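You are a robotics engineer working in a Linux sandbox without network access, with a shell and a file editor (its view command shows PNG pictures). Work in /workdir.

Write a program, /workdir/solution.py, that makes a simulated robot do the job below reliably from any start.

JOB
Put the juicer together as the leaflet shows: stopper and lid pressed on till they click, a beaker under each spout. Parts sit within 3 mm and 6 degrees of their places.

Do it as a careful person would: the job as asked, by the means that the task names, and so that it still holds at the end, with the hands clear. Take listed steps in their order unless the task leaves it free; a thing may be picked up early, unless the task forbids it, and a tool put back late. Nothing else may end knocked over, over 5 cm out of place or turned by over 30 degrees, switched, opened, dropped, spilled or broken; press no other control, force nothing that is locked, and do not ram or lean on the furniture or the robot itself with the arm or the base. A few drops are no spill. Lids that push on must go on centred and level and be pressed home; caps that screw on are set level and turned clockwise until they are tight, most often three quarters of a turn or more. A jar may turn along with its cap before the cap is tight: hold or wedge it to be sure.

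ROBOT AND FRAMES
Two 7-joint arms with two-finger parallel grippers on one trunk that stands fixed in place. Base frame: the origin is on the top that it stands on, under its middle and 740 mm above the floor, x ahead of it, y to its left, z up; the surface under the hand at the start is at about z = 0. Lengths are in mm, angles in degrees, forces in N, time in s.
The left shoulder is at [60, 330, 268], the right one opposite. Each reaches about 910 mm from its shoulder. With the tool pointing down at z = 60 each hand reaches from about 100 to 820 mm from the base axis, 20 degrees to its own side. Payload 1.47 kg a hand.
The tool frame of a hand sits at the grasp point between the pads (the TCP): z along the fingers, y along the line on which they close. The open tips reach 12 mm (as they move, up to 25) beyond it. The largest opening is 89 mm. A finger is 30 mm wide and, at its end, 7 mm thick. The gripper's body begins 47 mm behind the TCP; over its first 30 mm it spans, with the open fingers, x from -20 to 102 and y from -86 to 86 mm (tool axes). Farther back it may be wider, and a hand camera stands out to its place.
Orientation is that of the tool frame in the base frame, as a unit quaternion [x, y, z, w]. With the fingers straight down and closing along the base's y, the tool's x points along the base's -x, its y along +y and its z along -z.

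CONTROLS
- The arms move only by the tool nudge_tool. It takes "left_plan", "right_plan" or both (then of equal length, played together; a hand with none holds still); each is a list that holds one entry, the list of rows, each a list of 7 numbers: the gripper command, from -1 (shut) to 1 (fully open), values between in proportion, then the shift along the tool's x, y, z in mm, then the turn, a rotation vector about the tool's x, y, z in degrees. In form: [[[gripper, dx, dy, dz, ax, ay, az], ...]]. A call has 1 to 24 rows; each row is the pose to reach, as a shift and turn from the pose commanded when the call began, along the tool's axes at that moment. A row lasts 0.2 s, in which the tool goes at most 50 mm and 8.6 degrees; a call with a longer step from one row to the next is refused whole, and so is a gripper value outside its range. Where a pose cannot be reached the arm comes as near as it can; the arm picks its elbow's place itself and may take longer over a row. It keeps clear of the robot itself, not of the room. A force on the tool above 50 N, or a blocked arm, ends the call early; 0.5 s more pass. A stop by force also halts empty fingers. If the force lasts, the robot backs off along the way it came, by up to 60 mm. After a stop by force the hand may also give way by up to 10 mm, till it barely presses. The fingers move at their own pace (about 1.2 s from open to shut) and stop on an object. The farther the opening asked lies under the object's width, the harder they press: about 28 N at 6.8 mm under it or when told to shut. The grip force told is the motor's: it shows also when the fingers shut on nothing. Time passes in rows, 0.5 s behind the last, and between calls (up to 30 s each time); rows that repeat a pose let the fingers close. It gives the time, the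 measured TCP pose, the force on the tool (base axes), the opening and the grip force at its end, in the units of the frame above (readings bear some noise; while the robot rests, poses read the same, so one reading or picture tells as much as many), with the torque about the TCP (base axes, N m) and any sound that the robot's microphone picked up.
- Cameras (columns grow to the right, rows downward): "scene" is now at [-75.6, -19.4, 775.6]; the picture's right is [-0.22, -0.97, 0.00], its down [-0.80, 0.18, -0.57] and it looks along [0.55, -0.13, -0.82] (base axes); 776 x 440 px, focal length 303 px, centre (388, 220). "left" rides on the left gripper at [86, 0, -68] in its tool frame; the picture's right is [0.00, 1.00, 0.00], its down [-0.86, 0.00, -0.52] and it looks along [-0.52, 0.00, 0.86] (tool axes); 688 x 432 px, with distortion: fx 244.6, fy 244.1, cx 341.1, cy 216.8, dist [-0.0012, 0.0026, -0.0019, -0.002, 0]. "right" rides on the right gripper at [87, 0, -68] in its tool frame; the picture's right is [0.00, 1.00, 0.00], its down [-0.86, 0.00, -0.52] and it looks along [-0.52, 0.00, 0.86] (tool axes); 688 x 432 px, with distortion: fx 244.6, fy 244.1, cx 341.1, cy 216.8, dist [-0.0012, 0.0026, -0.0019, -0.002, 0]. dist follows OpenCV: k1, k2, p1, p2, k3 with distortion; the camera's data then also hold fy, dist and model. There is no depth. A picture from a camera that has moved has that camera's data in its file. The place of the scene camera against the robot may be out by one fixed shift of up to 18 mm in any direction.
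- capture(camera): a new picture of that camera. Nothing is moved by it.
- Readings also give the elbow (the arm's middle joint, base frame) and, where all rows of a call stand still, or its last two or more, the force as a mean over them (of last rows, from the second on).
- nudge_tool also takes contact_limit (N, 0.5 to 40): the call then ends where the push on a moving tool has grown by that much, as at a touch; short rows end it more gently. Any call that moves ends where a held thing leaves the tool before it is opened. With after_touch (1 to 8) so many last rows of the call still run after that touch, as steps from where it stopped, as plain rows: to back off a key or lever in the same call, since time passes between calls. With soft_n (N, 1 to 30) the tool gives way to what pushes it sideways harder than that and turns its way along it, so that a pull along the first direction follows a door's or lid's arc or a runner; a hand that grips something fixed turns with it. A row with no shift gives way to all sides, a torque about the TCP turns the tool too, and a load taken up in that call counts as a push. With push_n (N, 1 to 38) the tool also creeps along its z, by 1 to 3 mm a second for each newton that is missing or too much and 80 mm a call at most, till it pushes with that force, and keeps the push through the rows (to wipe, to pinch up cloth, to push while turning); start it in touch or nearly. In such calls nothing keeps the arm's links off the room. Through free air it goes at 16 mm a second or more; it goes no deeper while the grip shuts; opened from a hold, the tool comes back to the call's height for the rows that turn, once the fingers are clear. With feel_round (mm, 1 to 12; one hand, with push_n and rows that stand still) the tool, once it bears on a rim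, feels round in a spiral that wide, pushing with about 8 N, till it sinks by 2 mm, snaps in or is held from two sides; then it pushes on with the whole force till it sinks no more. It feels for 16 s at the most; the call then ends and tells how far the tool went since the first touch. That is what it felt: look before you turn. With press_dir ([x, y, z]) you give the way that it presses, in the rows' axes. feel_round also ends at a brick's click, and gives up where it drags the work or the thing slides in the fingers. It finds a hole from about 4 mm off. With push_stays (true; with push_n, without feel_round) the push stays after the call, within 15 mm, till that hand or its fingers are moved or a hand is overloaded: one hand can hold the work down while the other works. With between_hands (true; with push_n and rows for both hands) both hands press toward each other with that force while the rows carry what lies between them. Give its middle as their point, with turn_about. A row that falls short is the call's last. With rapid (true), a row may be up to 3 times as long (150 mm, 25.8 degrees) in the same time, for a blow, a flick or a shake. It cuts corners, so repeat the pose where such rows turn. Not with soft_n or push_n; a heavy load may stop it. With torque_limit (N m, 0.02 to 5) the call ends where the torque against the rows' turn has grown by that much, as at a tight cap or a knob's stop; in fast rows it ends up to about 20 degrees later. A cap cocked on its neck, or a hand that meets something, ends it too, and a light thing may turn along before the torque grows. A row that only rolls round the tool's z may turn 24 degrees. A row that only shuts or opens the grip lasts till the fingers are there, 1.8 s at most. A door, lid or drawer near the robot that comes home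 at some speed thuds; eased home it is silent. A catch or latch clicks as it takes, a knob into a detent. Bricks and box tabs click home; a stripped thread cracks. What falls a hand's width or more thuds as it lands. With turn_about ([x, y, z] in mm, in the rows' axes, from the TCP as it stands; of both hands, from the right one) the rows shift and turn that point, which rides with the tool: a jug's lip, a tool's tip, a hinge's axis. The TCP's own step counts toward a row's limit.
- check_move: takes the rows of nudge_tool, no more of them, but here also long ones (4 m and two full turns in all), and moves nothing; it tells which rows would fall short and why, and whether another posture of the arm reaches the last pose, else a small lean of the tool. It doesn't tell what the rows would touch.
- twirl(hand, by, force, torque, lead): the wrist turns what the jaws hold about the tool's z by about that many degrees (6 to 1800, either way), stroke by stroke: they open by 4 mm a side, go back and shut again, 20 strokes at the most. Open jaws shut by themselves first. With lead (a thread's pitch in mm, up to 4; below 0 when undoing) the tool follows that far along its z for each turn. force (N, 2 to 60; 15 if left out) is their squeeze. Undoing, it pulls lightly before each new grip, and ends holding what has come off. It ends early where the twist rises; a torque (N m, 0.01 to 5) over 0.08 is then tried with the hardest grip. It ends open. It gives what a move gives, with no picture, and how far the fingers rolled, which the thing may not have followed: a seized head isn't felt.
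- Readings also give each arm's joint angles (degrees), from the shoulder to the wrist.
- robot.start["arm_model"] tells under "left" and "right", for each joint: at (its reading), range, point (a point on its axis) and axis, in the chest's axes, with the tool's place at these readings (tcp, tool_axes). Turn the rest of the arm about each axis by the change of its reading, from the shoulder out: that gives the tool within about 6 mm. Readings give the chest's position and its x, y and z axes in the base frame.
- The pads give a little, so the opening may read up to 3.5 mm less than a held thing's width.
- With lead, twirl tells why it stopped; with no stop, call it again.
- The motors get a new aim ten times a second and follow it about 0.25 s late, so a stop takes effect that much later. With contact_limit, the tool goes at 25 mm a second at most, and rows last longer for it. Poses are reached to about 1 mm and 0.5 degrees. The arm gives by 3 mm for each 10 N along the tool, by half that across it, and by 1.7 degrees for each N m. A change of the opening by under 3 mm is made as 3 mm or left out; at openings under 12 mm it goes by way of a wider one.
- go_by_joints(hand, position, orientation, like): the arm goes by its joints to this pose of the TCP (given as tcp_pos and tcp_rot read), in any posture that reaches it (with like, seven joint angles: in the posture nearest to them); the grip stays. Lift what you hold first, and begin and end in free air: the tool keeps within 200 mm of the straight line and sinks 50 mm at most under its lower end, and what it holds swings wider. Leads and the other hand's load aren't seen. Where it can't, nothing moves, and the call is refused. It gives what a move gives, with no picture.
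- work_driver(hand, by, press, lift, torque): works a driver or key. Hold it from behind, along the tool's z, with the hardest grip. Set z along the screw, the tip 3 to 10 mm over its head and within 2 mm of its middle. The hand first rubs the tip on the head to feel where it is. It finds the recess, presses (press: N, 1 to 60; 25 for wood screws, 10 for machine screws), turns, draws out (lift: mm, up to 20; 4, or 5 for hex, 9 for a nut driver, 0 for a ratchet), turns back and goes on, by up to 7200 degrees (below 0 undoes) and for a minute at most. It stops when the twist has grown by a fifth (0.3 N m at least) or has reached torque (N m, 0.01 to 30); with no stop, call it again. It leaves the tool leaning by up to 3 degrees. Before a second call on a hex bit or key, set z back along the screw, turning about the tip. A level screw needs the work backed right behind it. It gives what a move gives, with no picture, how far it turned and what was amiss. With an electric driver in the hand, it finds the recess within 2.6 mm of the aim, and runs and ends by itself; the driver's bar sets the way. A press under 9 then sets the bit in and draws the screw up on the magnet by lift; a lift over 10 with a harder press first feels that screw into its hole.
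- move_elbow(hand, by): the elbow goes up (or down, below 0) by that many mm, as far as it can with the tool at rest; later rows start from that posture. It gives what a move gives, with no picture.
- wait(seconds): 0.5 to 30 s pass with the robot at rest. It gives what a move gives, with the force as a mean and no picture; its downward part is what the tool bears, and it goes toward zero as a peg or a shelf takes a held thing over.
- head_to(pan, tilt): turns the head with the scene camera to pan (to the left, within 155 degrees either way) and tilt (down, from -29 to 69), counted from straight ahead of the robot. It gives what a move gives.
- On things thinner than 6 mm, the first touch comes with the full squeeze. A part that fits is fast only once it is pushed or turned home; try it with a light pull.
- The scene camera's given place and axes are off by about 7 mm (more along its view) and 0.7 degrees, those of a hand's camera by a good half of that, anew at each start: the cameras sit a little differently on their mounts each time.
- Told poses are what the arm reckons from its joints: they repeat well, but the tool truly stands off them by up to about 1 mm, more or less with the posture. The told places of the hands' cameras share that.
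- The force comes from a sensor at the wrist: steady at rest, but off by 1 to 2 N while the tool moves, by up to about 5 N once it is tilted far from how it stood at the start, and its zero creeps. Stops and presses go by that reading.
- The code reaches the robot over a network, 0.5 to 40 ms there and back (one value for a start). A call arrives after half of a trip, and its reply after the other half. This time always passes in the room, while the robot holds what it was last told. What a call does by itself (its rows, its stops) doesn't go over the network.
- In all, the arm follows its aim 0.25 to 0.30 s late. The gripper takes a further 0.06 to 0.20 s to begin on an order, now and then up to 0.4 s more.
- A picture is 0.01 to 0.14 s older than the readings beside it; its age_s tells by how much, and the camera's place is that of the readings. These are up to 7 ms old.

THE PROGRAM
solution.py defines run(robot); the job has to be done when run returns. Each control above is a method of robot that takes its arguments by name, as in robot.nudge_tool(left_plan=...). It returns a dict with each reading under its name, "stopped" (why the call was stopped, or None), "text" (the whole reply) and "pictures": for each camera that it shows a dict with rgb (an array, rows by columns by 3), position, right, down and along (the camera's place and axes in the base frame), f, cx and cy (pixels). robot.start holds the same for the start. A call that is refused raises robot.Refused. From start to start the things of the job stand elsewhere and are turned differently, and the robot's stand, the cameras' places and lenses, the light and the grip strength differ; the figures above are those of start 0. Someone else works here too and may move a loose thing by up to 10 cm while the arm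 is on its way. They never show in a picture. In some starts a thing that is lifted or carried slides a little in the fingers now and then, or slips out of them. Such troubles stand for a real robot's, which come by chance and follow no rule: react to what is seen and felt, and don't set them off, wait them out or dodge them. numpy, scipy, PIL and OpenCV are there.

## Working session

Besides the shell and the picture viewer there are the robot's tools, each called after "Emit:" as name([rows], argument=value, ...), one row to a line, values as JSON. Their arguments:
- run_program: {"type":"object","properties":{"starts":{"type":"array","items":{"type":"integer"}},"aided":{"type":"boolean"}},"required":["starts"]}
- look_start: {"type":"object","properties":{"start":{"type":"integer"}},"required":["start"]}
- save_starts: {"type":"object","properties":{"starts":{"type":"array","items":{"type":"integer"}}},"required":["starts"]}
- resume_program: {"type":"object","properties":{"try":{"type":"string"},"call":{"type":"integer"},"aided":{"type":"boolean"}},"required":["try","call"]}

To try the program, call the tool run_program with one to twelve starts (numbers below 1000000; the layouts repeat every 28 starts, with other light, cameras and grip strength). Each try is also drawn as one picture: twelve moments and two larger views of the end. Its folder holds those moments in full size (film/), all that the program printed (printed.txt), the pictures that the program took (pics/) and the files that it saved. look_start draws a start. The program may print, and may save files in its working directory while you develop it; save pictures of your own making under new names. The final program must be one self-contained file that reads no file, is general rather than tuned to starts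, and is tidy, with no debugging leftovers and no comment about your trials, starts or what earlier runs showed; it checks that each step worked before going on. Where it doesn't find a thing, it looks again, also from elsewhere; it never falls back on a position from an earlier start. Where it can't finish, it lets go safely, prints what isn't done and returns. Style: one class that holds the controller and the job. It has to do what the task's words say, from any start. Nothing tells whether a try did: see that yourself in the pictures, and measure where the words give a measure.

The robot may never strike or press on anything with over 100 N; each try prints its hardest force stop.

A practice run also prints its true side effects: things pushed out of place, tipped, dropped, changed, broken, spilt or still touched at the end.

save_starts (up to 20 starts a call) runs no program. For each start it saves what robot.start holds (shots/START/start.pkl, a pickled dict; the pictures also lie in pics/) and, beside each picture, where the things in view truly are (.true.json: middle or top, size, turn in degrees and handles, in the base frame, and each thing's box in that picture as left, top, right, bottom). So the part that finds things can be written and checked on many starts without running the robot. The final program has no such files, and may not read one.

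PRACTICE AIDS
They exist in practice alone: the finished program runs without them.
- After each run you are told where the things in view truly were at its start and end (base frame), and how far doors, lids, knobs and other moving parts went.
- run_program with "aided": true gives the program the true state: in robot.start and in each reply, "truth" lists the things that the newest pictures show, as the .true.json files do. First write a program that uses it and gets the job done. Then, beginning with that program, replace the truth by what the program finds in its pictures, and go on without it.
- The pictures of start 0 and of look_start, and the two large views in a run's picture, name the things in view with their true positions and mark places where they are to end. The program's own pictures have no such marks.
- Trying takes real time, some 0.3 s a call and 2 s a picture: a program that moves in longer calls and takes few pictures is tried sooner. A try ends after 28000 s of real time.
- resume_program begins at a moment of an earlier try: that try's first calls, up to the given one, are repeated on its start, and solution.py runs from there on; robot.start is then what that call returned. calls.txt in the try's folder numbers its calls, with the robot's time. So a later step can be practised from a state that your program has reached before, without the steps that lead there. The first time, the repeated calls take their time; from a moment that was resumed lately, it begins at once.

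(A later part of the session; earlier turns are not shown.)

View /workdir/runs/034_start295/film.png

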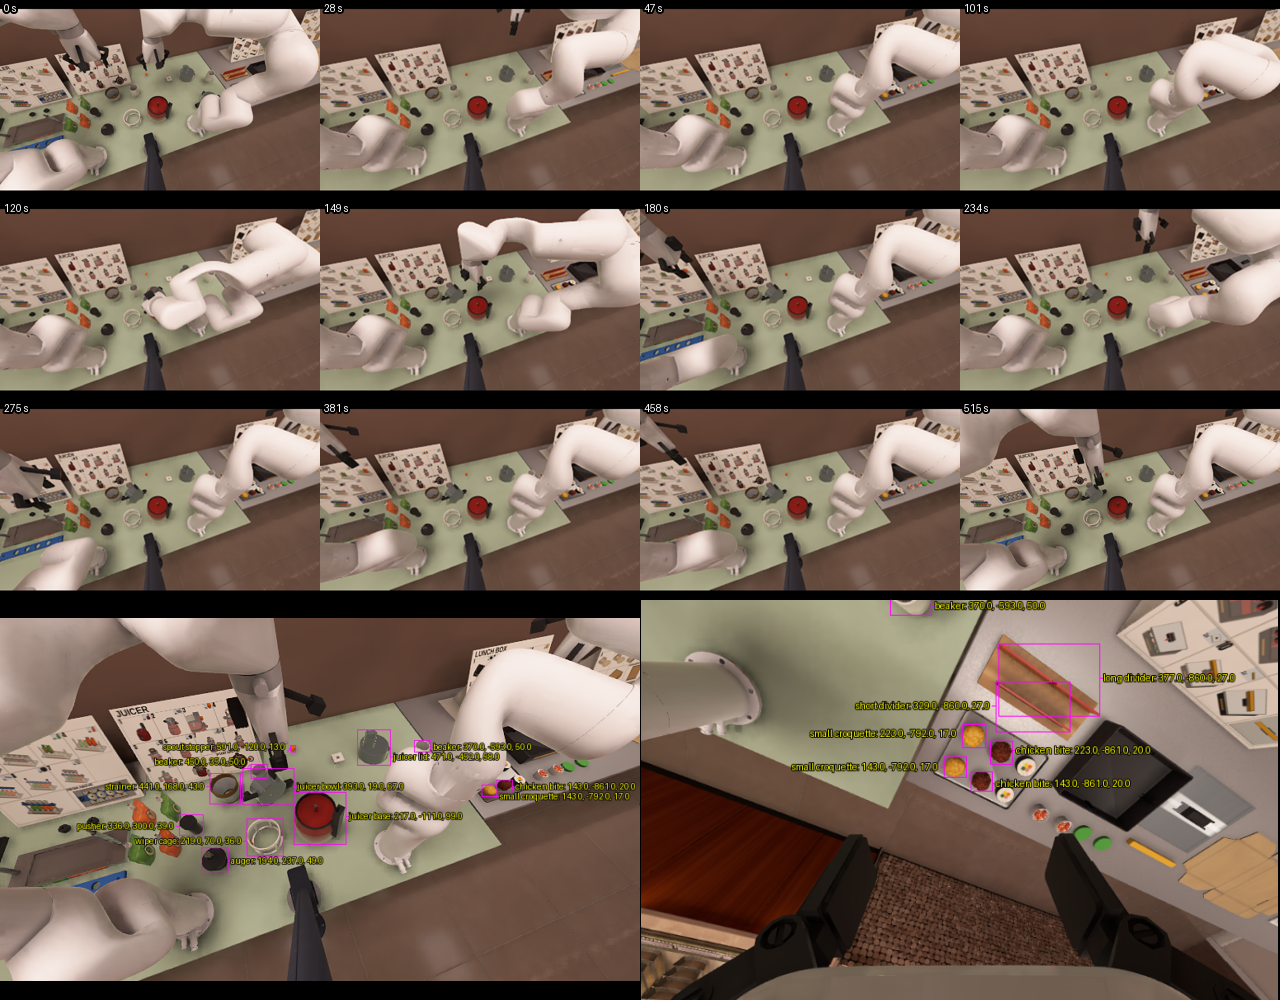

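View /workdir/runs/034_start293/film.png

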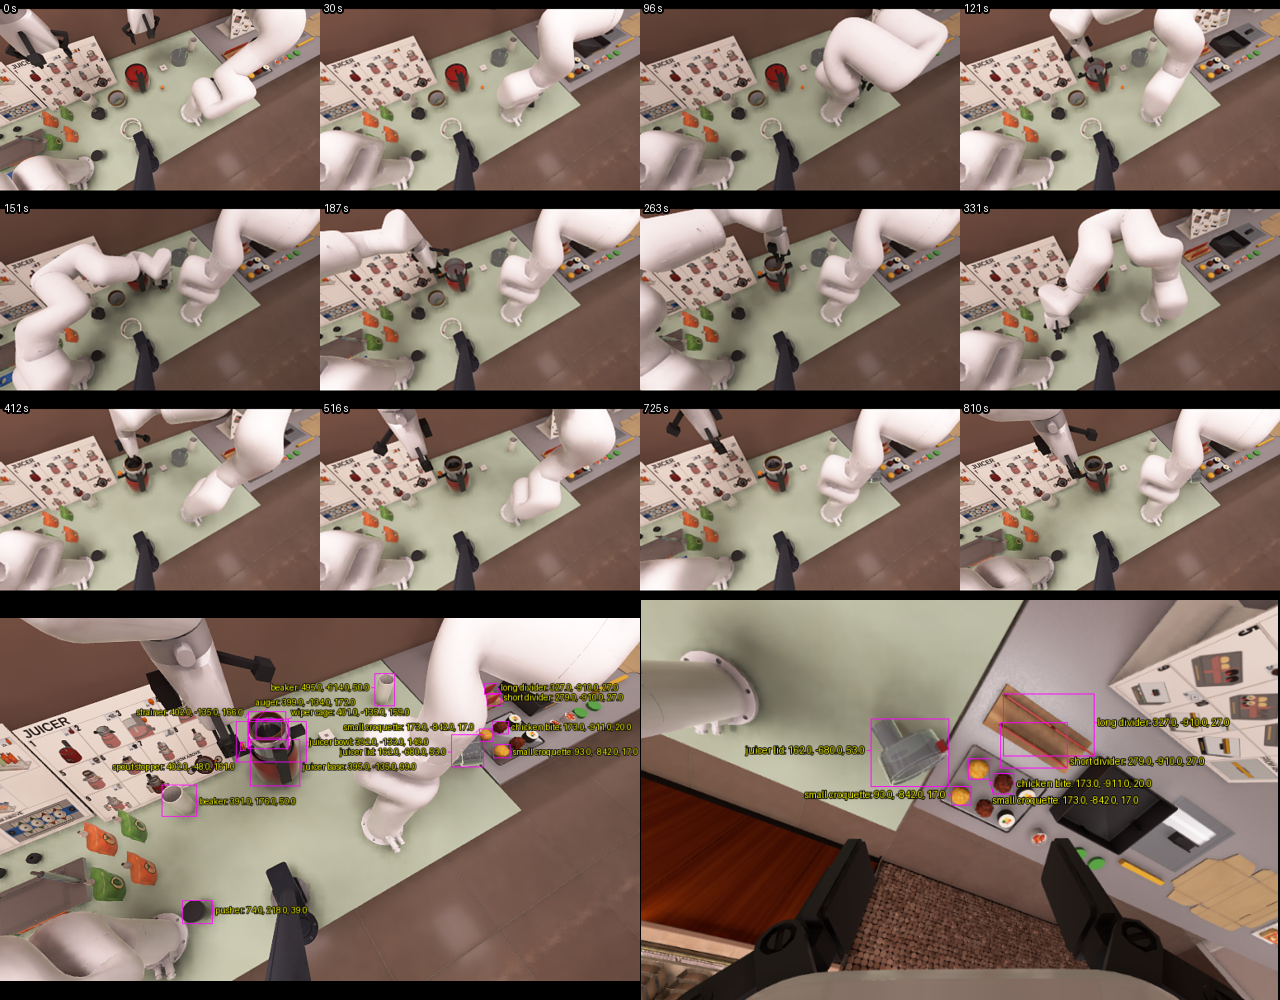

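```bash
cd /workdir; ls; ls dev runs | head -150; wc -l src/*.py; cp solution.py dev/solution_034.py
```

```text
dev
pics
runs
shots
solution.py
src
start0
dev:
__pycache__
build.py
dbg.py
drop.py
dv.py
ed.py
exp_drag.py
exp_push.py
exp_self.py
exp_slant.py
kin0.py
lg.sh
lib0.py
m1.py
m2.py
m3.py
m4.py
mont.py
old
solution_025.py
solution_028.py
solution_029.py
t1.py
t10.py
t11.py
t12.py
t13.py
t14.py
t15.py
t16.py
t17.py
t18.py
t19.py
t2.py
t20.py
t21.py
t22.py
t23.py
t24.py
t25.py
t26.py
t27.py
t28.py
t29.py
t3.py
t30.py
t31.py
t32.py
t33.py
t34.py
t35.py
t36.py
t37.py
t38.py
t39.py
t4.py
t40.py
t41.py
t42.py
t43.py
t44.py
t45.py
t46.py
t47.py
t48.py
t49.py
t5.py
t50.py
t51.py
t52.py
t6.py
t60.py
t61.py
t62.py
t63.py
t7.py
t70.py
t71.py
t72.py
t73.py
t74.py
t75.py
t76.py
t77.py
t78.py
t8.py
t80.py
t81.py
t82.py
t83.py
t84.py
t85.py
t86.py
t87.py
t88.py
t9.py
truth.py
vis0.py
x5.json

runs:
002_start1
004_start0
005_start0
006_start0
007_start0
008_start0
009_start31
009_start35
009_start36
009_start41
009_start47
009_start55
010_start0
010_start41
010_start47
011_start47
012_start22
013_start22
014_start22
015_start28
015_start50
016_start56
016_start59
016_start60
016_start62
016_start63
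016_start64
016_start69
016_start76
016_start78
016_start80
016_start81
016_start83
017_start24
018_start56
018_start59
018_start60
018_start62
018_start63
018_start64
018_start78
018_start83
018_start85
018_start89
018_start94
018_start96
019_start114
019_start120
    86 src/a_geom.py
   415 src/b_model.py
   564 src/c_vis.py
  1126 src/d_job.py
  2191 total
```

```bash
cd /workdir; cat src/a_geom.py src/b_model.py
```

```text
"""Puts the juicer together as its leaflet shows.

The hand cameras find the parts by their colours and outlines. Every part is looked at again before it is
taken, in the hand, and in its seat. Grasps are chosen by reach and by the room round the hand.
Lengths are in mm, angles in degrees, and poses are 4 x 4 matrices in the base frame.
"""
from contextlib import suppress
from functools import lru_cache
from itertools import product
from types import SimpleNamespace as Record

import cv2
import numpy as np
from scipy import linalg, ndimage
from scipy.spatial.transform import Rotation


# ---------------------------------------------------------------- poses

def pose(position=(0, 0, 0), turn=(0, 0, 0)):
    """Pose(s) from a position and a rotation vector."""
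    position, turn = np.broadcast_arrays(np.asarray(position, float), np.asarray(turn, float))
    result = np.zeros(position.shape[:-1] + (4, 4))
    result[..., :3, :3] = Rotation.from_rotvec(turn.reshape(-1, 3), degrees=True).as_matrix().reshape(
        turn.shape + (3,))
    result[..., :3, 3] = position
    result[..., 3, 3] = 1
    return result


def upright(x=0, y=0, z=0, yaw=0):
    x, y, z, yaw = np.broadcast_arrays(x, y, z, yaw)
    return pose(np.stack([x, y, z], -1), np.stack([0 * yaw, 0 * yaw, yaw], -1))


def raised(frame, height):
    return upright(z=height) @ frame


def inverse(frame):
    return np.linalg.inv(frame)


def twist(frame):
    """Position and rotation vector of a pose, as six numbers."""
    return np.r_[frame[:3, 3], Rotation.from_matrix(frame[:3, :3]).as_rotvec(degrees=True)]


def carry(frame, points):
    """Points given in a frame (or in each of several), seen from outside."""
    return points @ np.swapaxes(frame[..., :3, :3], -1, -2) + frame[..., None, :3, 3]


def level_axes(frame, point):
    """The base's axes at a point, seen from a frame."""
    return inverse(frame) @ pose(point)


def yaw_of(frame):
    return np.degrees(np.arctan2(frame[..., 1, 0], frame[..., 0, 0]))


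def tilt_of(frame):
    return np.degrees(np.arccos(np.clip(frame[2, 2], -1, 1)))


def wrap(angle, period=360):
    return (angle + period / 2) % period - period / 2


def norm(vectors):
    return np.linalg.norm(vectors, axis=-1)


def in_lots(items, size):
    return [items[start:start + size] for start in range(0, len(items), size)]


def circle(radius, z, x=0, y=0, count=36):
    angle = np.linspace(0, 2 * np.pi, count, endpoint=False)
    return np.c_[x + radius * np.cos(angle), y + radius * np.sin(angle), np.full(count, z)]


def corners(box):
    return np.array([[x, y, z] for x in box[0:2] for y in box[2:4] for z in box[4:6]], float)


# ---------------------------------------------------------------- the parts

def shape(lathes, boxes=(), spots=(), flanks=(), lines=()):
    """A part as turned profiles (x, y, [(radius, height), ...]), boxes, and spots of colour when it stands or lies."""
    walls = [(x, y, *a, *b) for x, y, profile in lathes for a, b in zip(profile, profile[1:])]
    rings = [(x, y, *point) for x, y, profile in lathes for point in dict.fromkeys(profile) if point[0]]
    lines = list(lines) + [(c[i], c[i | bit]) for c in map(corners, boxes)
                           for i in range(8) for bit in (1, 2, 4) if not i & bit]
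    return Record(walls=walls, rings=rings, lines=lines, boxes=list(boxes), spots=spots, flanks=flanks or spots)


def streak(start, end, count):
    return np.linspace(start, end, count)


# A part's frame stands under its axis. The tower of the base, the key of the bowl and the tab of the lid
# lie along +y, the juice spout along +x and the wipers of the cage along x.
SHAPES = {
    'base': shape([(0, 0, [(73, 0), (74, 82), (65.5, 118), (65.5, 126), (61.5, 126), (58.6, 118), (0, 118)]),
                   (0, 0, [(6.6, 118), (6.6, 148), (0, 148)])],
                  [(-17, 17, 66, 87.7, 118, 198), (-15, 15, 74, 86, 20, 118)],
                  [('red', circle(35, 119, count=16)), ('dark', streak((-12, 83, 199), (12, 83, 199), 8))]
                  + [(name, streak((0, 77, 135), (0, 77, 190), 8)) for name in ('dark', 'red')]),
    'bowl': shape([(0, 0, [(8.3, 4), (54.4, 4), (56.4, 62), (59.5, 62), (57.8, 0)]),
                   (87, 0, [(10.5, 27), (10.5, 40.2), (7.8, 40.2), (7.8, 27)])],
                  [(-4.5, 4.5, 59.4, 75.3, 8, 54.7), (-105, -59.4, -15, 15, 9, 31)],
                  [('dark', streak((-70, 0, 32), (-100, 0, 32), 6)), ('dark', streak((0, 65, 55), (0, 71, 55), 3)),
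                   ('dark', streak((66, 0, 28), (102, 0, 28), 6)), ('glass', circle(30, 5, count=12))]),
    'stopper': shape([(0, 0, [(0, 0), (6, 0), (6.5, 10), (10.9, 10), (10.8, 25.5), (0, 25.5)])],
                     spots=[('orange', circle(6, 26, count=8)), ('orange', circle(11.2, 18, count=8))]),
    'cage': shape([(0, 0, [(53.4, 55), (53.6, 71), (50.3, 71), (49.3, 55)]),
                   (0, 0, [(51.5, 0), (53, 8.7), (46.9, 8.7), (46.7, 0)])],
                  spots=[('white', circle(52, 71.1, count=24))]
                  + [('orange', streak((x, 0, 14), (x, 0, 50), 12)) for x in (-50, 50)],
                  lines=[carry(upright(yaw=yaw), np.array([(50, y, 12), (50, y, 52)]))
                         for yaw in range(0, 360, 60) for y in (-3.5, 3.5)]),
    'strainer': shape([(0, 0, [(31.2, 0), (47.6, 65.8), (47.7, 85), (43.8, 85), (44, 65.8), (29.3, 0)])],
                      spots=[('brown', circle(45.7, 85.1))]),
    'auger': shape([(0, 0, [(0, 0), (23.4, 0), (36, 52), (8.9, 72), (9, 96.5), (0, 98)])],
                   spots=[('dark', circle(24, 62, count=16))]),
    'lid': shape([(0, 0, [(64.5, 0), (60.1, 52.6), (0, 52.6)]),
                  (0, -28, [(23.1, 52.6), (23.2, 115), (20.7, 115)])],
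                 [(-4.5, 4.5, 64, 75.6, 4, 22)],
                 [('red', streak((0, 67, 22.1), (0, 73, 22.1), 4)), ('glass', circle(45, 53, count=12))]),
    'pusher': shape([(0, 0, [(0, 0), (18.1, 0), (19.4, 60), (24.8, 60), (24.5, 77.3), (0, 77.3)])],
                    spots=[('dark', circle(r, z, count=12)) for r, z in ((20, 78), (25, 68), (19.5, 25))]),
    'beaker': shape([(0, 0, [(0, 0), (25.6, 0), (28.6, 100), (25.8, 100), (23, 4), (0, 4)])],
                    spots=[('white', circle(27.2, 100.1))], flanks=[('white', circle(29, z)) for z in (30, 70)]),
    'holder': shape([], [(-22.5, 22.5, -22.5, 22.5, 0, 16)], [('white', circle(16, 16.1, count=12))]),
    'leaflet': shape([], [(0, 1, -210, 210, 0, 301)]),
}

# The outline of the wide open fingers in the tool's frame, by which a hand camera is set true.
SHAPES['fingers'] = shape([], lines=[np.multiply(line, (1, side, 1)) for side in (-1, 1) for line in (
    [(-14.5, 44.5, 8), (-14.5, 44.5, -23)], [(-12, 44.5, 10.2), (12, 44.5, 10.2)], [(15, 52, 10), (15, 52, -3)],
    [(15, 52.8, -7), (15, 52.8, -26)], [(-15, 48, -28.4), (-15, 51, -28.4)])])

# The circle by which a part is first spotted: its height and radius, and a colour and the radius it shows at.
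MARKS = {
    'base': (126, 65, 'red', 35), 'bowl': (4, 54.4, 'glass', 30), 'stopper': (25.5, 10.8, 'orange', 6),
    'cage': (71, 52, 'white', 52), 'strainer': (85, 45.7, 'brown', 45.7), 'auger': (52, 36, 'dark', 24),
    'lid': (52.6, 60, 'glass', 45), 'pusher': (77.3, 24.5, 'dark', 16), 'beaker': (100, 27.2, 'white', 27.2),
    'holder': (16, 24, 'white', 16),
}

# What a hand has to keep clear of: tubes (x, y, inner and outer radius, z from, to) and boxes.
SOLIDS = {
    'base': ([(0, 0, 0, 74, 0, 92), (0, 0, 0, 71, 92, 108), (0, 0, 0, 67, 108, 126), (0, 0, 0, 7, 126, 148)],
             [(-17, 17, 66, 88, 20, 198), (-25, 25, -86, -66, 20, 66)]),
    'bowl': ([(0, 0, 55.5, 59.5, 0, 62), (0, 0, 0, 58, 0, 4), (87, 0, 0, 10.5, 27, 40)],
             [(-4.5, 4.5, 59, 75.5, 8, 55), (-105, -59, -15, 15, 9, 31), (59, 107, -9.5, 9.5, 8.5, 27.5)]),
    'stopper': ([(0, 0, 0, 11, 0, 26)], []),
    'cage': ([(0, 0, 49.5, 53.6, 0, 71)], []),
    'strainer': ([(0, 0, 43.8, 47.7, 50, 85), (0, 0, 0, 43, 28, 50), (0, 0, 0, 37, 0, 28)], []),
    'auger': ([(0, 0, 0, 9, 70, 98), (0, 0, 0, 24, 60, 70), (0, 0, 0, 37, 0, 60)], []),
    'lid': ([(0, -28, 0, 23.2, 52, 115), (0, 0, 0, 63, 0, 52.6)], [(-4.5, 4.5, 60, 76, 0, 22)]),
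    'pusher': ([(0, 0, 0, 25, 60, 78), (0, 0, 0, 19.5, 0, 60)], []),
    'beaker': ([(0, 0, 25.6, 28.6, 0, 100)], []),
    'holder': ([], [(-22.5, 22.5, -22.5, 22.5, 0, 16)]),
    'leaflet': ([], [(-4, 170, -212, 212, -3, 305)]),
    'column': ([(0, 0, 0, 80, 0, 210)], []),
    'post': ([(0, 0, 0, 47, 0, 105), (0, 0, 0, 26, 105, 800)], []),
}


def hold(height, depth, gaps, leans, radius=0, y=0):
    """A way to hold a part: across it, or by a pinch at some radius, with the hand leaning either way from its axis.

    The gaps are the width between the pads and the openings to come and to leave with.
    """
    return Record(at=(0, y, height), depth=depth, width=gaps[0], come=gaps[1], leave=gaps[2],
                  leans=sorted({side * lean for lean in leans for side in (-1, 1)}), radii=sorted({-radius, radius}))


# How a part is taken.
GRIPS = {
    'bowl': hold(52, 20, (5.5, 24, 17), (0, 15), radius=56.7),
    'stopper': hold(19, 13, (21.5, 40, 31), (0, 15, 30, 45)),
    'cage': hold(63, 16, (6, 22, 16), (0, 10), radius=50.7),
    'strainer': hold(78, 14, (6, 22, 16), (0, 8), radius=44.4),
    'auger': hold(88, 19, (18, 38, 30), (0, 15, 30, 45, 65, 85)),
    'lid': hold(100, 30, (47, 68, 60), (0, 15, 30, 45, 65), y=-28),
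    'pusher': hold(69, 26, (49, 68, 62), (0, 15, 30, 45, 65)),
    'beaker': hold(87, 26, (56, 74, 68), (0, 15, 30, 45, 60, 75)),
}

# And how when it has fallen over.
FALLEN_GRIPS = {
    'stopper': [hold(17, 0, (21.5, 42, 34), (60,)), hold(22, 8, (21.5, 42, 31), (75, 90, 105)),
                hold(9.5, 12, (21.5, 42, 34), (150,))],
    'cage': [hold(63, 16, (7.5, 26, 20), (0, 15, 30, 45), radius=50.7),
             hold(6, 14, (8, 26, 20), (150, 165, 180), radius=49.5)],
    'strainer': [hold(77, 16, (7.5, 26, 20), (0, 15, 30, 45), radius=44.4),
                 hold(6, 20, (71, 89, 85), range(60, 166, 15))],
    'auger': [hold(88, 19, (18, 38, 30), range(30, 106, 15)), hold(45, 20, (72, 89, 85), range(45, 136, 15))],
    'pusher': [hold(69, 22, (49, 68, 62), range(30, 106, 15)), hold(30, 20, (38, 60, 52), range(60, 151, 15))],
    'beaker': [hold(80, 26, (56, 76, 68), range(30, 91, 15)), hold(40, 26, (54, 76, 68), range(45, 151, 15))],
}

# How a part that has fallen over can lie: two points (radius, height) of its outline that touch the table.
LYING = {
    'stopper': [((10.9, 10), (10.8, 25.5)), ((10.8, 25.5), (0, 25.5))],
    'cage': [((53, 9), (53.6, 71))],
    'strainer': [((31.2, 0), (47.6, 65.8)), ((47.7, 85), (0, 85))],
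    'auger': [((23.4, 0), (37, 50)), ((37, 50), (9, 96))],
    'pusher': [((18.1, 0), (24.8, 60)), ((24.5, 77.3), (0, 77.3))],
    'beaker': [((25.6, 0), (28.6, 100))],
}

# How a thing is pushed: the opening, and the force at which the hand gives up.
# A round thing is pushed with the corners of both finger tips, so far behind its axis and so high.
PUSHES = {'beaker': Record(opening=28, force=6, behind=26.2, height=50),
          'base': Record(opening=18, force=36, behind=76.1, height=55),
          'holder': Record(opening=0, force=15)}
RAKING = Record(opening=0, force=8)             # any part that lies where no hand can take it
PUSH_LEANS = np.array([-50, -40, -32, -26, -20, -10, -3, 3, 12, 25, 40, 55, 70])
CLIMB = 0.25                                    # the slope at which the base is pushed, so that it is not pressed down
RIB = 15                                        # how far the rib under the tower stands out from the base
SHOVE = 44                                      # how far a thing may be pushed out of the way

# The leaflet's steps: the part, what it sits on and where, and from how high above that it goes down.
STEPS = (
    ('bowl', 'base', (0, 0, 118), 97), ('stopper', 'bowl', (87, 0, 30), 45), ('cage', 'bowl', (0, 0, 5), 80),
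    ('strainer', 'bowl', (0, 0, 5.3), 92), ('auger', 'base', (0, 0, 123), 105), ('lid', 'bowl', (0, 0, 57.5), 63),
    ('pusher', 'lid', (0, -27, 54.5), 78), ('beaker', 'base', (112.7, 0, 0), 90),
    ('beaker', 'base', (-112.7, 0, 0), 90),
)
LEANING = pose((0, 0, 4), (0, 30, 0))           # a leaflet's sheet, from the middle of its lower edge
MIDDLE = (340, 0)                               # where both hands reach well
PICK_RISE = 90                                  # from how high a hand comes down on a part
TRIES = ((0, 0), (0, 0), (1.5, 0), (-1.5, 0), (0, 1.5), (0, -1.5))      # shifts to try if a part does not go in
DODGE = 4                                       # the lid comes down from so far aside, to keep its rim off the tower
SHOWS = 0.42                                    # the fit from which a part counts as seen
SURVEY = ((450, 90, -90), (450, 380, -90), (450, 690, -90), (330, 720, 90), (330, 400, 90), (330, 60, 90))
SNAP_TRAVEL = {'stopper': 3, 'lid': 3}          # how far above home a part may rest before it clicks
LET_DOWN = {'cage': 4, 'strainer': 2, 'pusher': 8}      # and how far it is let go, as the fingers get no lower
LAID_DOWN = {'stopper': 8}                      # the same where it is laid on its side
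SWINGS = {'cage': 0.01, 'strainer': 0.034}      # the share of the way to the pinch that it swings as it is let go

# The map of the table: its cells, and the height taken for what cannot be seen past.
GROUND = np.s_[-150:800:10, -1250:1000:10]
CLUTTER_TOP = 280

# After what turn about its axis a part looks the same again; the others are round.
PERIOD = {'base': 360, 'bowl': 360, 'lid': 360, 'cage': 180, 'holder': 90}

# Limits of log brightness, log red over green and log blue over green, all against the table's.
COLOURS = {
    'table': ((-0.9, 0.35), (-0.05, 0.045), (-0.07, 0.04)),
    'white': ((-0.45, 1), (0.025, 0.2), (0.035, 0.2)),
    'glass': ((-0.9, -0.25), (-0.03, 0.11), (0.055, 0.22)),
    'dark': ((-4, -0.75), (-0.04, 0.3), (-0.06, 0.3)),
    'red': ((-4, -0.6), (0.42, 3), (-0.2, 0.3)),
    'orange': ((-1.4, 0.1), (0.36, 1.2), (-3, -0.22)),
    'brown': ((-1.7, -0.35), (0.13, 0.54), (-0.7, -0.06)),
}

# How far off a pose may be: three shifts and three turns.
JITTER = (0.4, 0.4, 0.4, 0.06, 0.06, 0.06)      # a told camera pose, from picture to picture
MOUNT = (5, 5, 5, 0.4, 0.4, 0.4)                # a camera on its mount
FINGERS = (0.2, 0.2, 0.4, 0.1, 0.1, 0.1)        # the open fingers in the tool's frame
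STANDING = (10, 10, 0.01, 0.01, 0.01, 10)       # a part on the table
KNOWN = (1, 1, 0.01, 0.01, 0.01, 0.5)           # a part that was measured before
BUILT = (1, 1, 0.01, 0.01, 0.01, 0.12)          # the juicer, measured many times
RIDING = (0.6, 0.6, 0.01, 0.01, 0.01, 0.6)      # one of its parts against the others
SEATED = (2, 2, 2, 1.5, 1.5, 3)                 # a part that was just let go
GRIPPED = (0.8, 0.5, 0.8, 0.7, 0.8, 1)          # a part in the fingers, about the middle of the grip
SLID = (4, 0.6, 4, 1.5, 5, 4)                   # the same after it has slid
SWUNG = (6, 0.6, 6, 2, 25, 8)                   # and after it has swung round
MOVED = (45, 45, 0.01, 0.01, 0.01, 15)          # the juicer after someone has moved it
ASKEW = (8, 8, 10, 10, 10, 10)                  # a part that fell onto its seat

HANDS = {'right': -1, 'left': 1}                # and the side that each is on
OTHER = {'right': 'left', 'left': 'right'}
HEADINGS = np.arange(0, 360, 15)
WIDE = 89                                       # the largest opening
CAMERA = np.array([[86, 0, -68]])               # in the tool's frame
WRIST = 247                                     # behind the TCP
JOINT_MARGINS = np.array([5, 5, 5, 4, 20, 6, 22])
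JOINT_LEVERS = np.array([10, 10, 6, 8, 5, 6, 2.5])      # mm of the hand's way for each degree
LINK_RADII = np.array([56] * 2 + [54] * 3 + [68] + [52] * 2 + [44] * 3 + [52] + [50, 45, 42])
SWINGING, LOWER_ARM = np.s_[3:], np.s_[5:]      # which of those may meet things, and the robot itself
ROOMY = 12                                      # with less room than this, a hand feels its way
SLACKS = (0, 2, 3.5)                            # by how much distances may be cut in a tight spot
UNFIT = 100                                     # the cost of what cannot be done

# How a part is pressed home with the finger tips: the opening, the height of its top and the hand's headings.
PRESSES = {'stopper': (0, 25.5, HEADINGS), 'lid': (54, 52.6, np.array([-100, -90, -80, 80, 90, 100]))}


@lru_cache(maxsize=None)
def part_points(kind):
    """Points round the outside of a part."""
    tubes, boxes = SOLIDS[kind]
    return np.vstack([circle(outer, z, x, y, 16) for x, y, _, outer, z0, z1 in tubes for z in np.linspace(z0, z1, 3)]
                     + [corners(box) for box in boxes])


def middle(kind, frame):
    """The point half way up a part's axis."""
    return frame[..., :3, 3] + frame[..., :3, 2] * part_points(kind)[:, 2].max() / 2


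def on_table(kind, frame):
    return middle(kind, frame)[2] < 100


def has_fallen(thing):
    return thing.kind in LYING and tilt_of(thing.pose) > 20 and on_table(thing.kind, thing.pose)


def grips_for(part):
    return FALLEN_GRIPS[part.kind] if has_fallen(part) else [GRIPS[part.kind]]


def beaker_places(base):
    return base @ pose([offset for kind, _, offset, _ in STEPS if kind == 'beaker'])


def lying_poses(kind):
    """The poses in which a part can lie on the table with its middle over the origin."""
    for (r0, z0), (r1, z1) in LYING.get(kind, ()):
        frame = pose(turn=(0, np.degrees(np.arctan2(z1 - z0, r1 - r0)), 0))
        yield upright(-middle(kind, frame)[0], 0, -frame[2, :3] @ (r0, 0, z0)) @ frame


def distance(points, kind, frame, far=100):
    """Distance of points from a part, up to a limit; below zero inside."""
    tubes, boxes = SOLIDS[kind]
    local = (points - frame[:3, 3]) @ frame[:3, :3]
    near = ((local > part_points(kind).min(0) - far) & (local < part_points(kind).max(0) + far)).all(-1)
    x, y, z = local[near].T.astype(np.float32)
    gaps = [[np.maximum(np.hypot(x - cx, y - cy) - outer, inner - np.hypot(x - cx, y - cy) if inner else -99),
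             np.maximum(z0 - z, z - z1)] for cx, cy, inner, outer, z0, z1 in tubes]
    gaps += [[np.maximum(low - v, v - high) for v, low, high in zip((x, y, z), box[::2], box[1::2])] for box in boxes]
    result = np.full(near.shape, float(far))
    result[near] = np.min([np.sqrt(sum(np.maximum(g, 0) ** 2 for g in gap)) + np.minimum(np.max(gap, 0), 0)
                           for gap in gaps], 0)
    return result


# ---------------------------------------------------------------- the hand

def tip_reach(gap):
    """How far the finger tips stand beyond the TCP."""
    return 55 * np.sqrt(1 - ((gap / 2 - 9) / 55) ** 2) - 30


def finger_boxes(gap, tip=None):
    half, tip = gap / 2, tip or tip_reach(gap)
    right = [(half, half + 8, tip - 17, tip), (half, half + 10, tip - 40, tip - 17),
             (half, half + 26, tip - 62, tip - 40), (half, half + 44, tip - 85, tip - 62)]
    return [(-15, 15, *sorted((side * a, side * b)), z0, z1) for a, b, z0, z1 in right for side in (-1, 1)]


def box_points(box, spacing):
    """Points all over a box's faces."""
    axes = [np.linspace(low, high, int(np.ceil((high - low) / spacing)) + 1) for low, high in zip(box[::2], box[1::2])]
    points = np.stack(np.meshgrid(*axes), -1).reshape(-1, 3)
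    return points[((points == box[::2]) | (points == box[1::2])).any(1)]


def hand_points(gap, tip=None, spacing=15):
    """Points all over the fingers, the gripper's body, the camera and its bracket, in the tool's frame."""
    housing = [(-22, 22, -54, 54, -75, -46), (-38, 38, -50, 50, -150, -75), (-60, -38, -19, 19, -118, -75),
               (76, 112, -23, 23, -100, -60), (38, 100, -20, 20, -150, -100)]
    return np.vstack([box_points(box, spacing) for box in finger_boxes(gap, tip)]
                     + [box_points(box, 1.3 * spacing) for box in housing])


def tool_pose(position, heading, lean=0):
    """The tool pointing down with its camera looking along a heading; a lean above zero lifts the camera."""
    lean = np.multiply.outer(lean, (0, 1, 0))
    return pose(position) @ upright(yaw=heading) @ pose(turn=lean) @ pose(turn=(0, 180, 0))


def grasps(part):
    """A part's grasps, by lean and radius and then by heading.

    Each has the tool and the grip's middle in the part's frame, and a cost. The lid's tab should be in view.
    """
    grip = part.grip
    lean, radius, heading = (table.ravel() for table in np.meshgrid(grip.leans, grip.radii, HEADINGS, indexing='ij'))
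    pinches = pose(grip.at) @ upright(yaw=heading) @ upright(y=radius)
    tools = pinches @ tool_pose((0, 0, 0), 0, lean) @ upright(z=grip.depth / 2 - tip_reach(grip.width))
    if grip is GRIPS['stopper']:
        tools = raised(tools, 5 * (abs(lean) > 40)) @ upright(z=-2 * (abs(lean) > 40))
    costs = (wrap(lean, 180) / 30) ** 2 * (grip is GRIPS[part.kind] or len(grip.radii) > 1)
    costs += 2.5 * (1 + np.sin(np.radians(heading))) * (part.kind == 'lid')
    return Record(tools=tools, pinches=pinches, leans=lean, costs=costs)


def ways_out(tools, pinches, depth, rise):
    """Ways from grips to where the hand hovers, each as six shifts of which the fourth is clear of the place.

    They begin along the part's axis, back along the tool, and to either side.
    """
    lift = np.array([0, 0, 6.0])
    clear = lift + np.stack([pinches[:, :3, 2] * (depth + 12), tools[:, :3, 2] * -45,
                             pinches[:, :3, 0] * 55, pinches[:, :3, 0] * -55])
    hover = np.maximum(clear + lift, [-np.inf, -np.inf, rise])
    return np.stack([0 * clear, 0 * clear + lift, (lift + clear) / 2, clear, (clear + hover) / 2, hover], 2)


def pushes(kind, end, headings, lengths):
    """Pushes of a round thing along headings, each with all leans: its poses before and after, and the tool's after."""
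    push, frames = PUSHES[kind], upright(*end[:2, 3], 0, headings)[:, None]
    starts = frames @ upright(x=-np.reshape(lengths, (-1, 1))) @ inverse(frames) @ end
    side = np.sign(PUSH_LEANS)
    tools = (frames @ upright(-push.behind, 0, push.height) @ tool_pose((0, 0, 0), 90 + 90 * side, PUSH_LEANS)
             @ upright(-12 * side, 0, 3 - tip_reach(push.opening)))
    return np.repeat(starts[:, 0], len(side), 0), np.tile(end, (tools[..., 0, 0].size, 1, 1)), np.vstack(tools)


# ---------------------------------------------------------------- the arms

def read_arm(start, hand):
    model = start['arm_model'][hand]
    chest = pose(start['chest position'])
    chest[:3, :3] = np.transpose(start['chest axes'])
    tool = pose(model['tcp'])
    tool[:3, :3] = Rotation.from_matrix(np.transpose(model['tool_axes'])).as_matrix()
    axes = np.array(model['axis']) @ chest[:3, :3].T
    arm = Record(at=np.array(model['at']), limits=np.array(model['range']), tool=chest @ tool,
                 points=carry(chest, np.array(model['point'])), axes=axes / norm(axes)[:, None])
    arm.foot = upright(*arm.points[0, :2])
    arm.parking = tool_pose((250, HANDS[hand] * 740, 420), HANDS[hand] * 150)
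    arm.waiting = link_spheres(arm, solve(arm, arm.parking[None])[0])[0]
    return arm


def forward(arm, joints):
    """For rows of joint angles: the tool's pose, and a point and the axis of each joint."""
    frame, points, axes = np.tile(np.eye(4), (len(joints), 1, 1)), [], []
    for point, axis, angle in zip(arm.points, arm.axes, (joints - arm.at).T):
        points.append(carry(frame, point[None])[:, 0])
        axes.append(frame[:, :3, :3] @ axis)
        frame = frame @ pose(point, angle[:, None] * axis) @ pose(-point)
    return frame @ arm.tool, np.stack(points, 1), np.stack(axes, 1)


def solve(arm, targets):
    """Joint angles that reach tool poses with the elbow straight up, and by how much they miss."""
    wrist = targets[:, :3, 3] - WRIST * targets[:, :3, 2] - arm.points[0]
    bearing = np.degrees(np.arctan2(wrist[:, 1], wrist[:, 0]))
    heading = np.degrees(np.arctan2(targets[:, 1, 1], targets[:, 0, 1])) - 90
    joints = np.tile([0, 0, 0, 100, 0, 80, 0.], (len(targets), 1))
    sense = np.sign(arm.axes[0, 2])
    joints[:, 0], joints[:, 6] = sense * bearing, wrap(sense * (bearing - heading) + 180)
    free = [0, 1, 3, 4, 5, 6]
    for _ in range(16):
        tool, points, axes = forward(arm, joints)
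        turn = Rotation.from_matrix(targets[:, :3, :3] @ np.swapaxes(tool[:, :3, :3], 1, 2)).as_rotvec()
        error = np.c_[targets[:, :3, 3] - tool[:, :3, 3], 200 * turn]
        effect = np.concatenate([np.cross(axes, tool[:, None, :3, 3] - points), 200 * axes], 2)[:, free]
        step = np.degrees(np.linalg.solve(effect @ np.swapaxes(effect, 1, 2) + 100 * np.eye(6),
                                          effect @ error[..., None])[..., 0])
        joints[:, free] += step / np.maximum(1, abs(step).max(1) / 25)[:, None]
    joints[:, 6] = wrap(joints[:, 6])
    return joints, norm(error)


def strain(arm, joints, miss):
    """A cost for postures that are stretched, out of reach or near a joint's end."""
    room = np.minimum(joints - arm.limits[:, 0], arm.limits[:, 1] - joints) - JOINT_MARGINS
    stretch = np.maximum(1 - joints[:, 3] / 70, 0)
    return UNFIT * ((miss > 1) | (room < 0).any(1)) + 3 * (np.maximum(1 - room / 15, 0) ** 2).sum(1) + 6 * stretch


def postures_round(arm, tool):
    """Joint angles that put the tool above and beside a pose, drawn into the arm's reach or, the last, well in."""
    shifts = np.vstack([np.outer([50, 110, 180, 260], (0, 0, 1)), circle(60, 30, count=6), circle(110, 140, count=6),
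                        np.outer([430, 500] - tool[2, 3], (0, 0, 1))])
    tools = pose(shifts) @ tool
    wrist = tools[:, :3, 3] - WRIST * tools[:, :3, 2] - arm.points[0]
    out, most = norm(wrist[:, :2]), np.sqrt(np.maximum(680 ** 2 - wrist[:, 2] ** 2, 9e4))
    most[-2:] = 380
    tools[:, :2, 3] += wrist[:, :2] * (np.clip(out, 260, most) / out - 1)[:, None]
    joints, miss = solve(arm, tools)
    within = ((joints > arm.limits[:, 0] + 2) & (joints < arm.limits[:, 1] - 2)).all(1)
    return joints[within & (miss < 1) & (tools[:, 2, 3] < 520)]


def link_spheres(arm, joints):
    """Centres of the spheres, of LINK_RADII, that stand for an arm from shoulder to flange."""
    tool, points, axes = forward(arm, joints)
    shoulder, upper, elbow, wrist = points[:, 1], points[:, 2], points[:, 3], points[:, 4]
    centres = [shoulder + side * axes[:, 1] for side in (-40, 40)]
    centres += [shoulder + share * (upper - shoulder) for share in (0.3, 0.55, 0.8)] + [elbow]
    forearm = axes[:, 4] * np.sign((arm.points[4] - arm.points[3]) @ arm.axes[4])
    centres += [wrist - back * forearm for back in (300, 240, 180, 120, 60, 0)]
    centres += [tool[:, :3, 3] - back * tool[:, :3, 2] for back in (WRIST, 205, 165)]
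    return np.stack(centres, 1)
```

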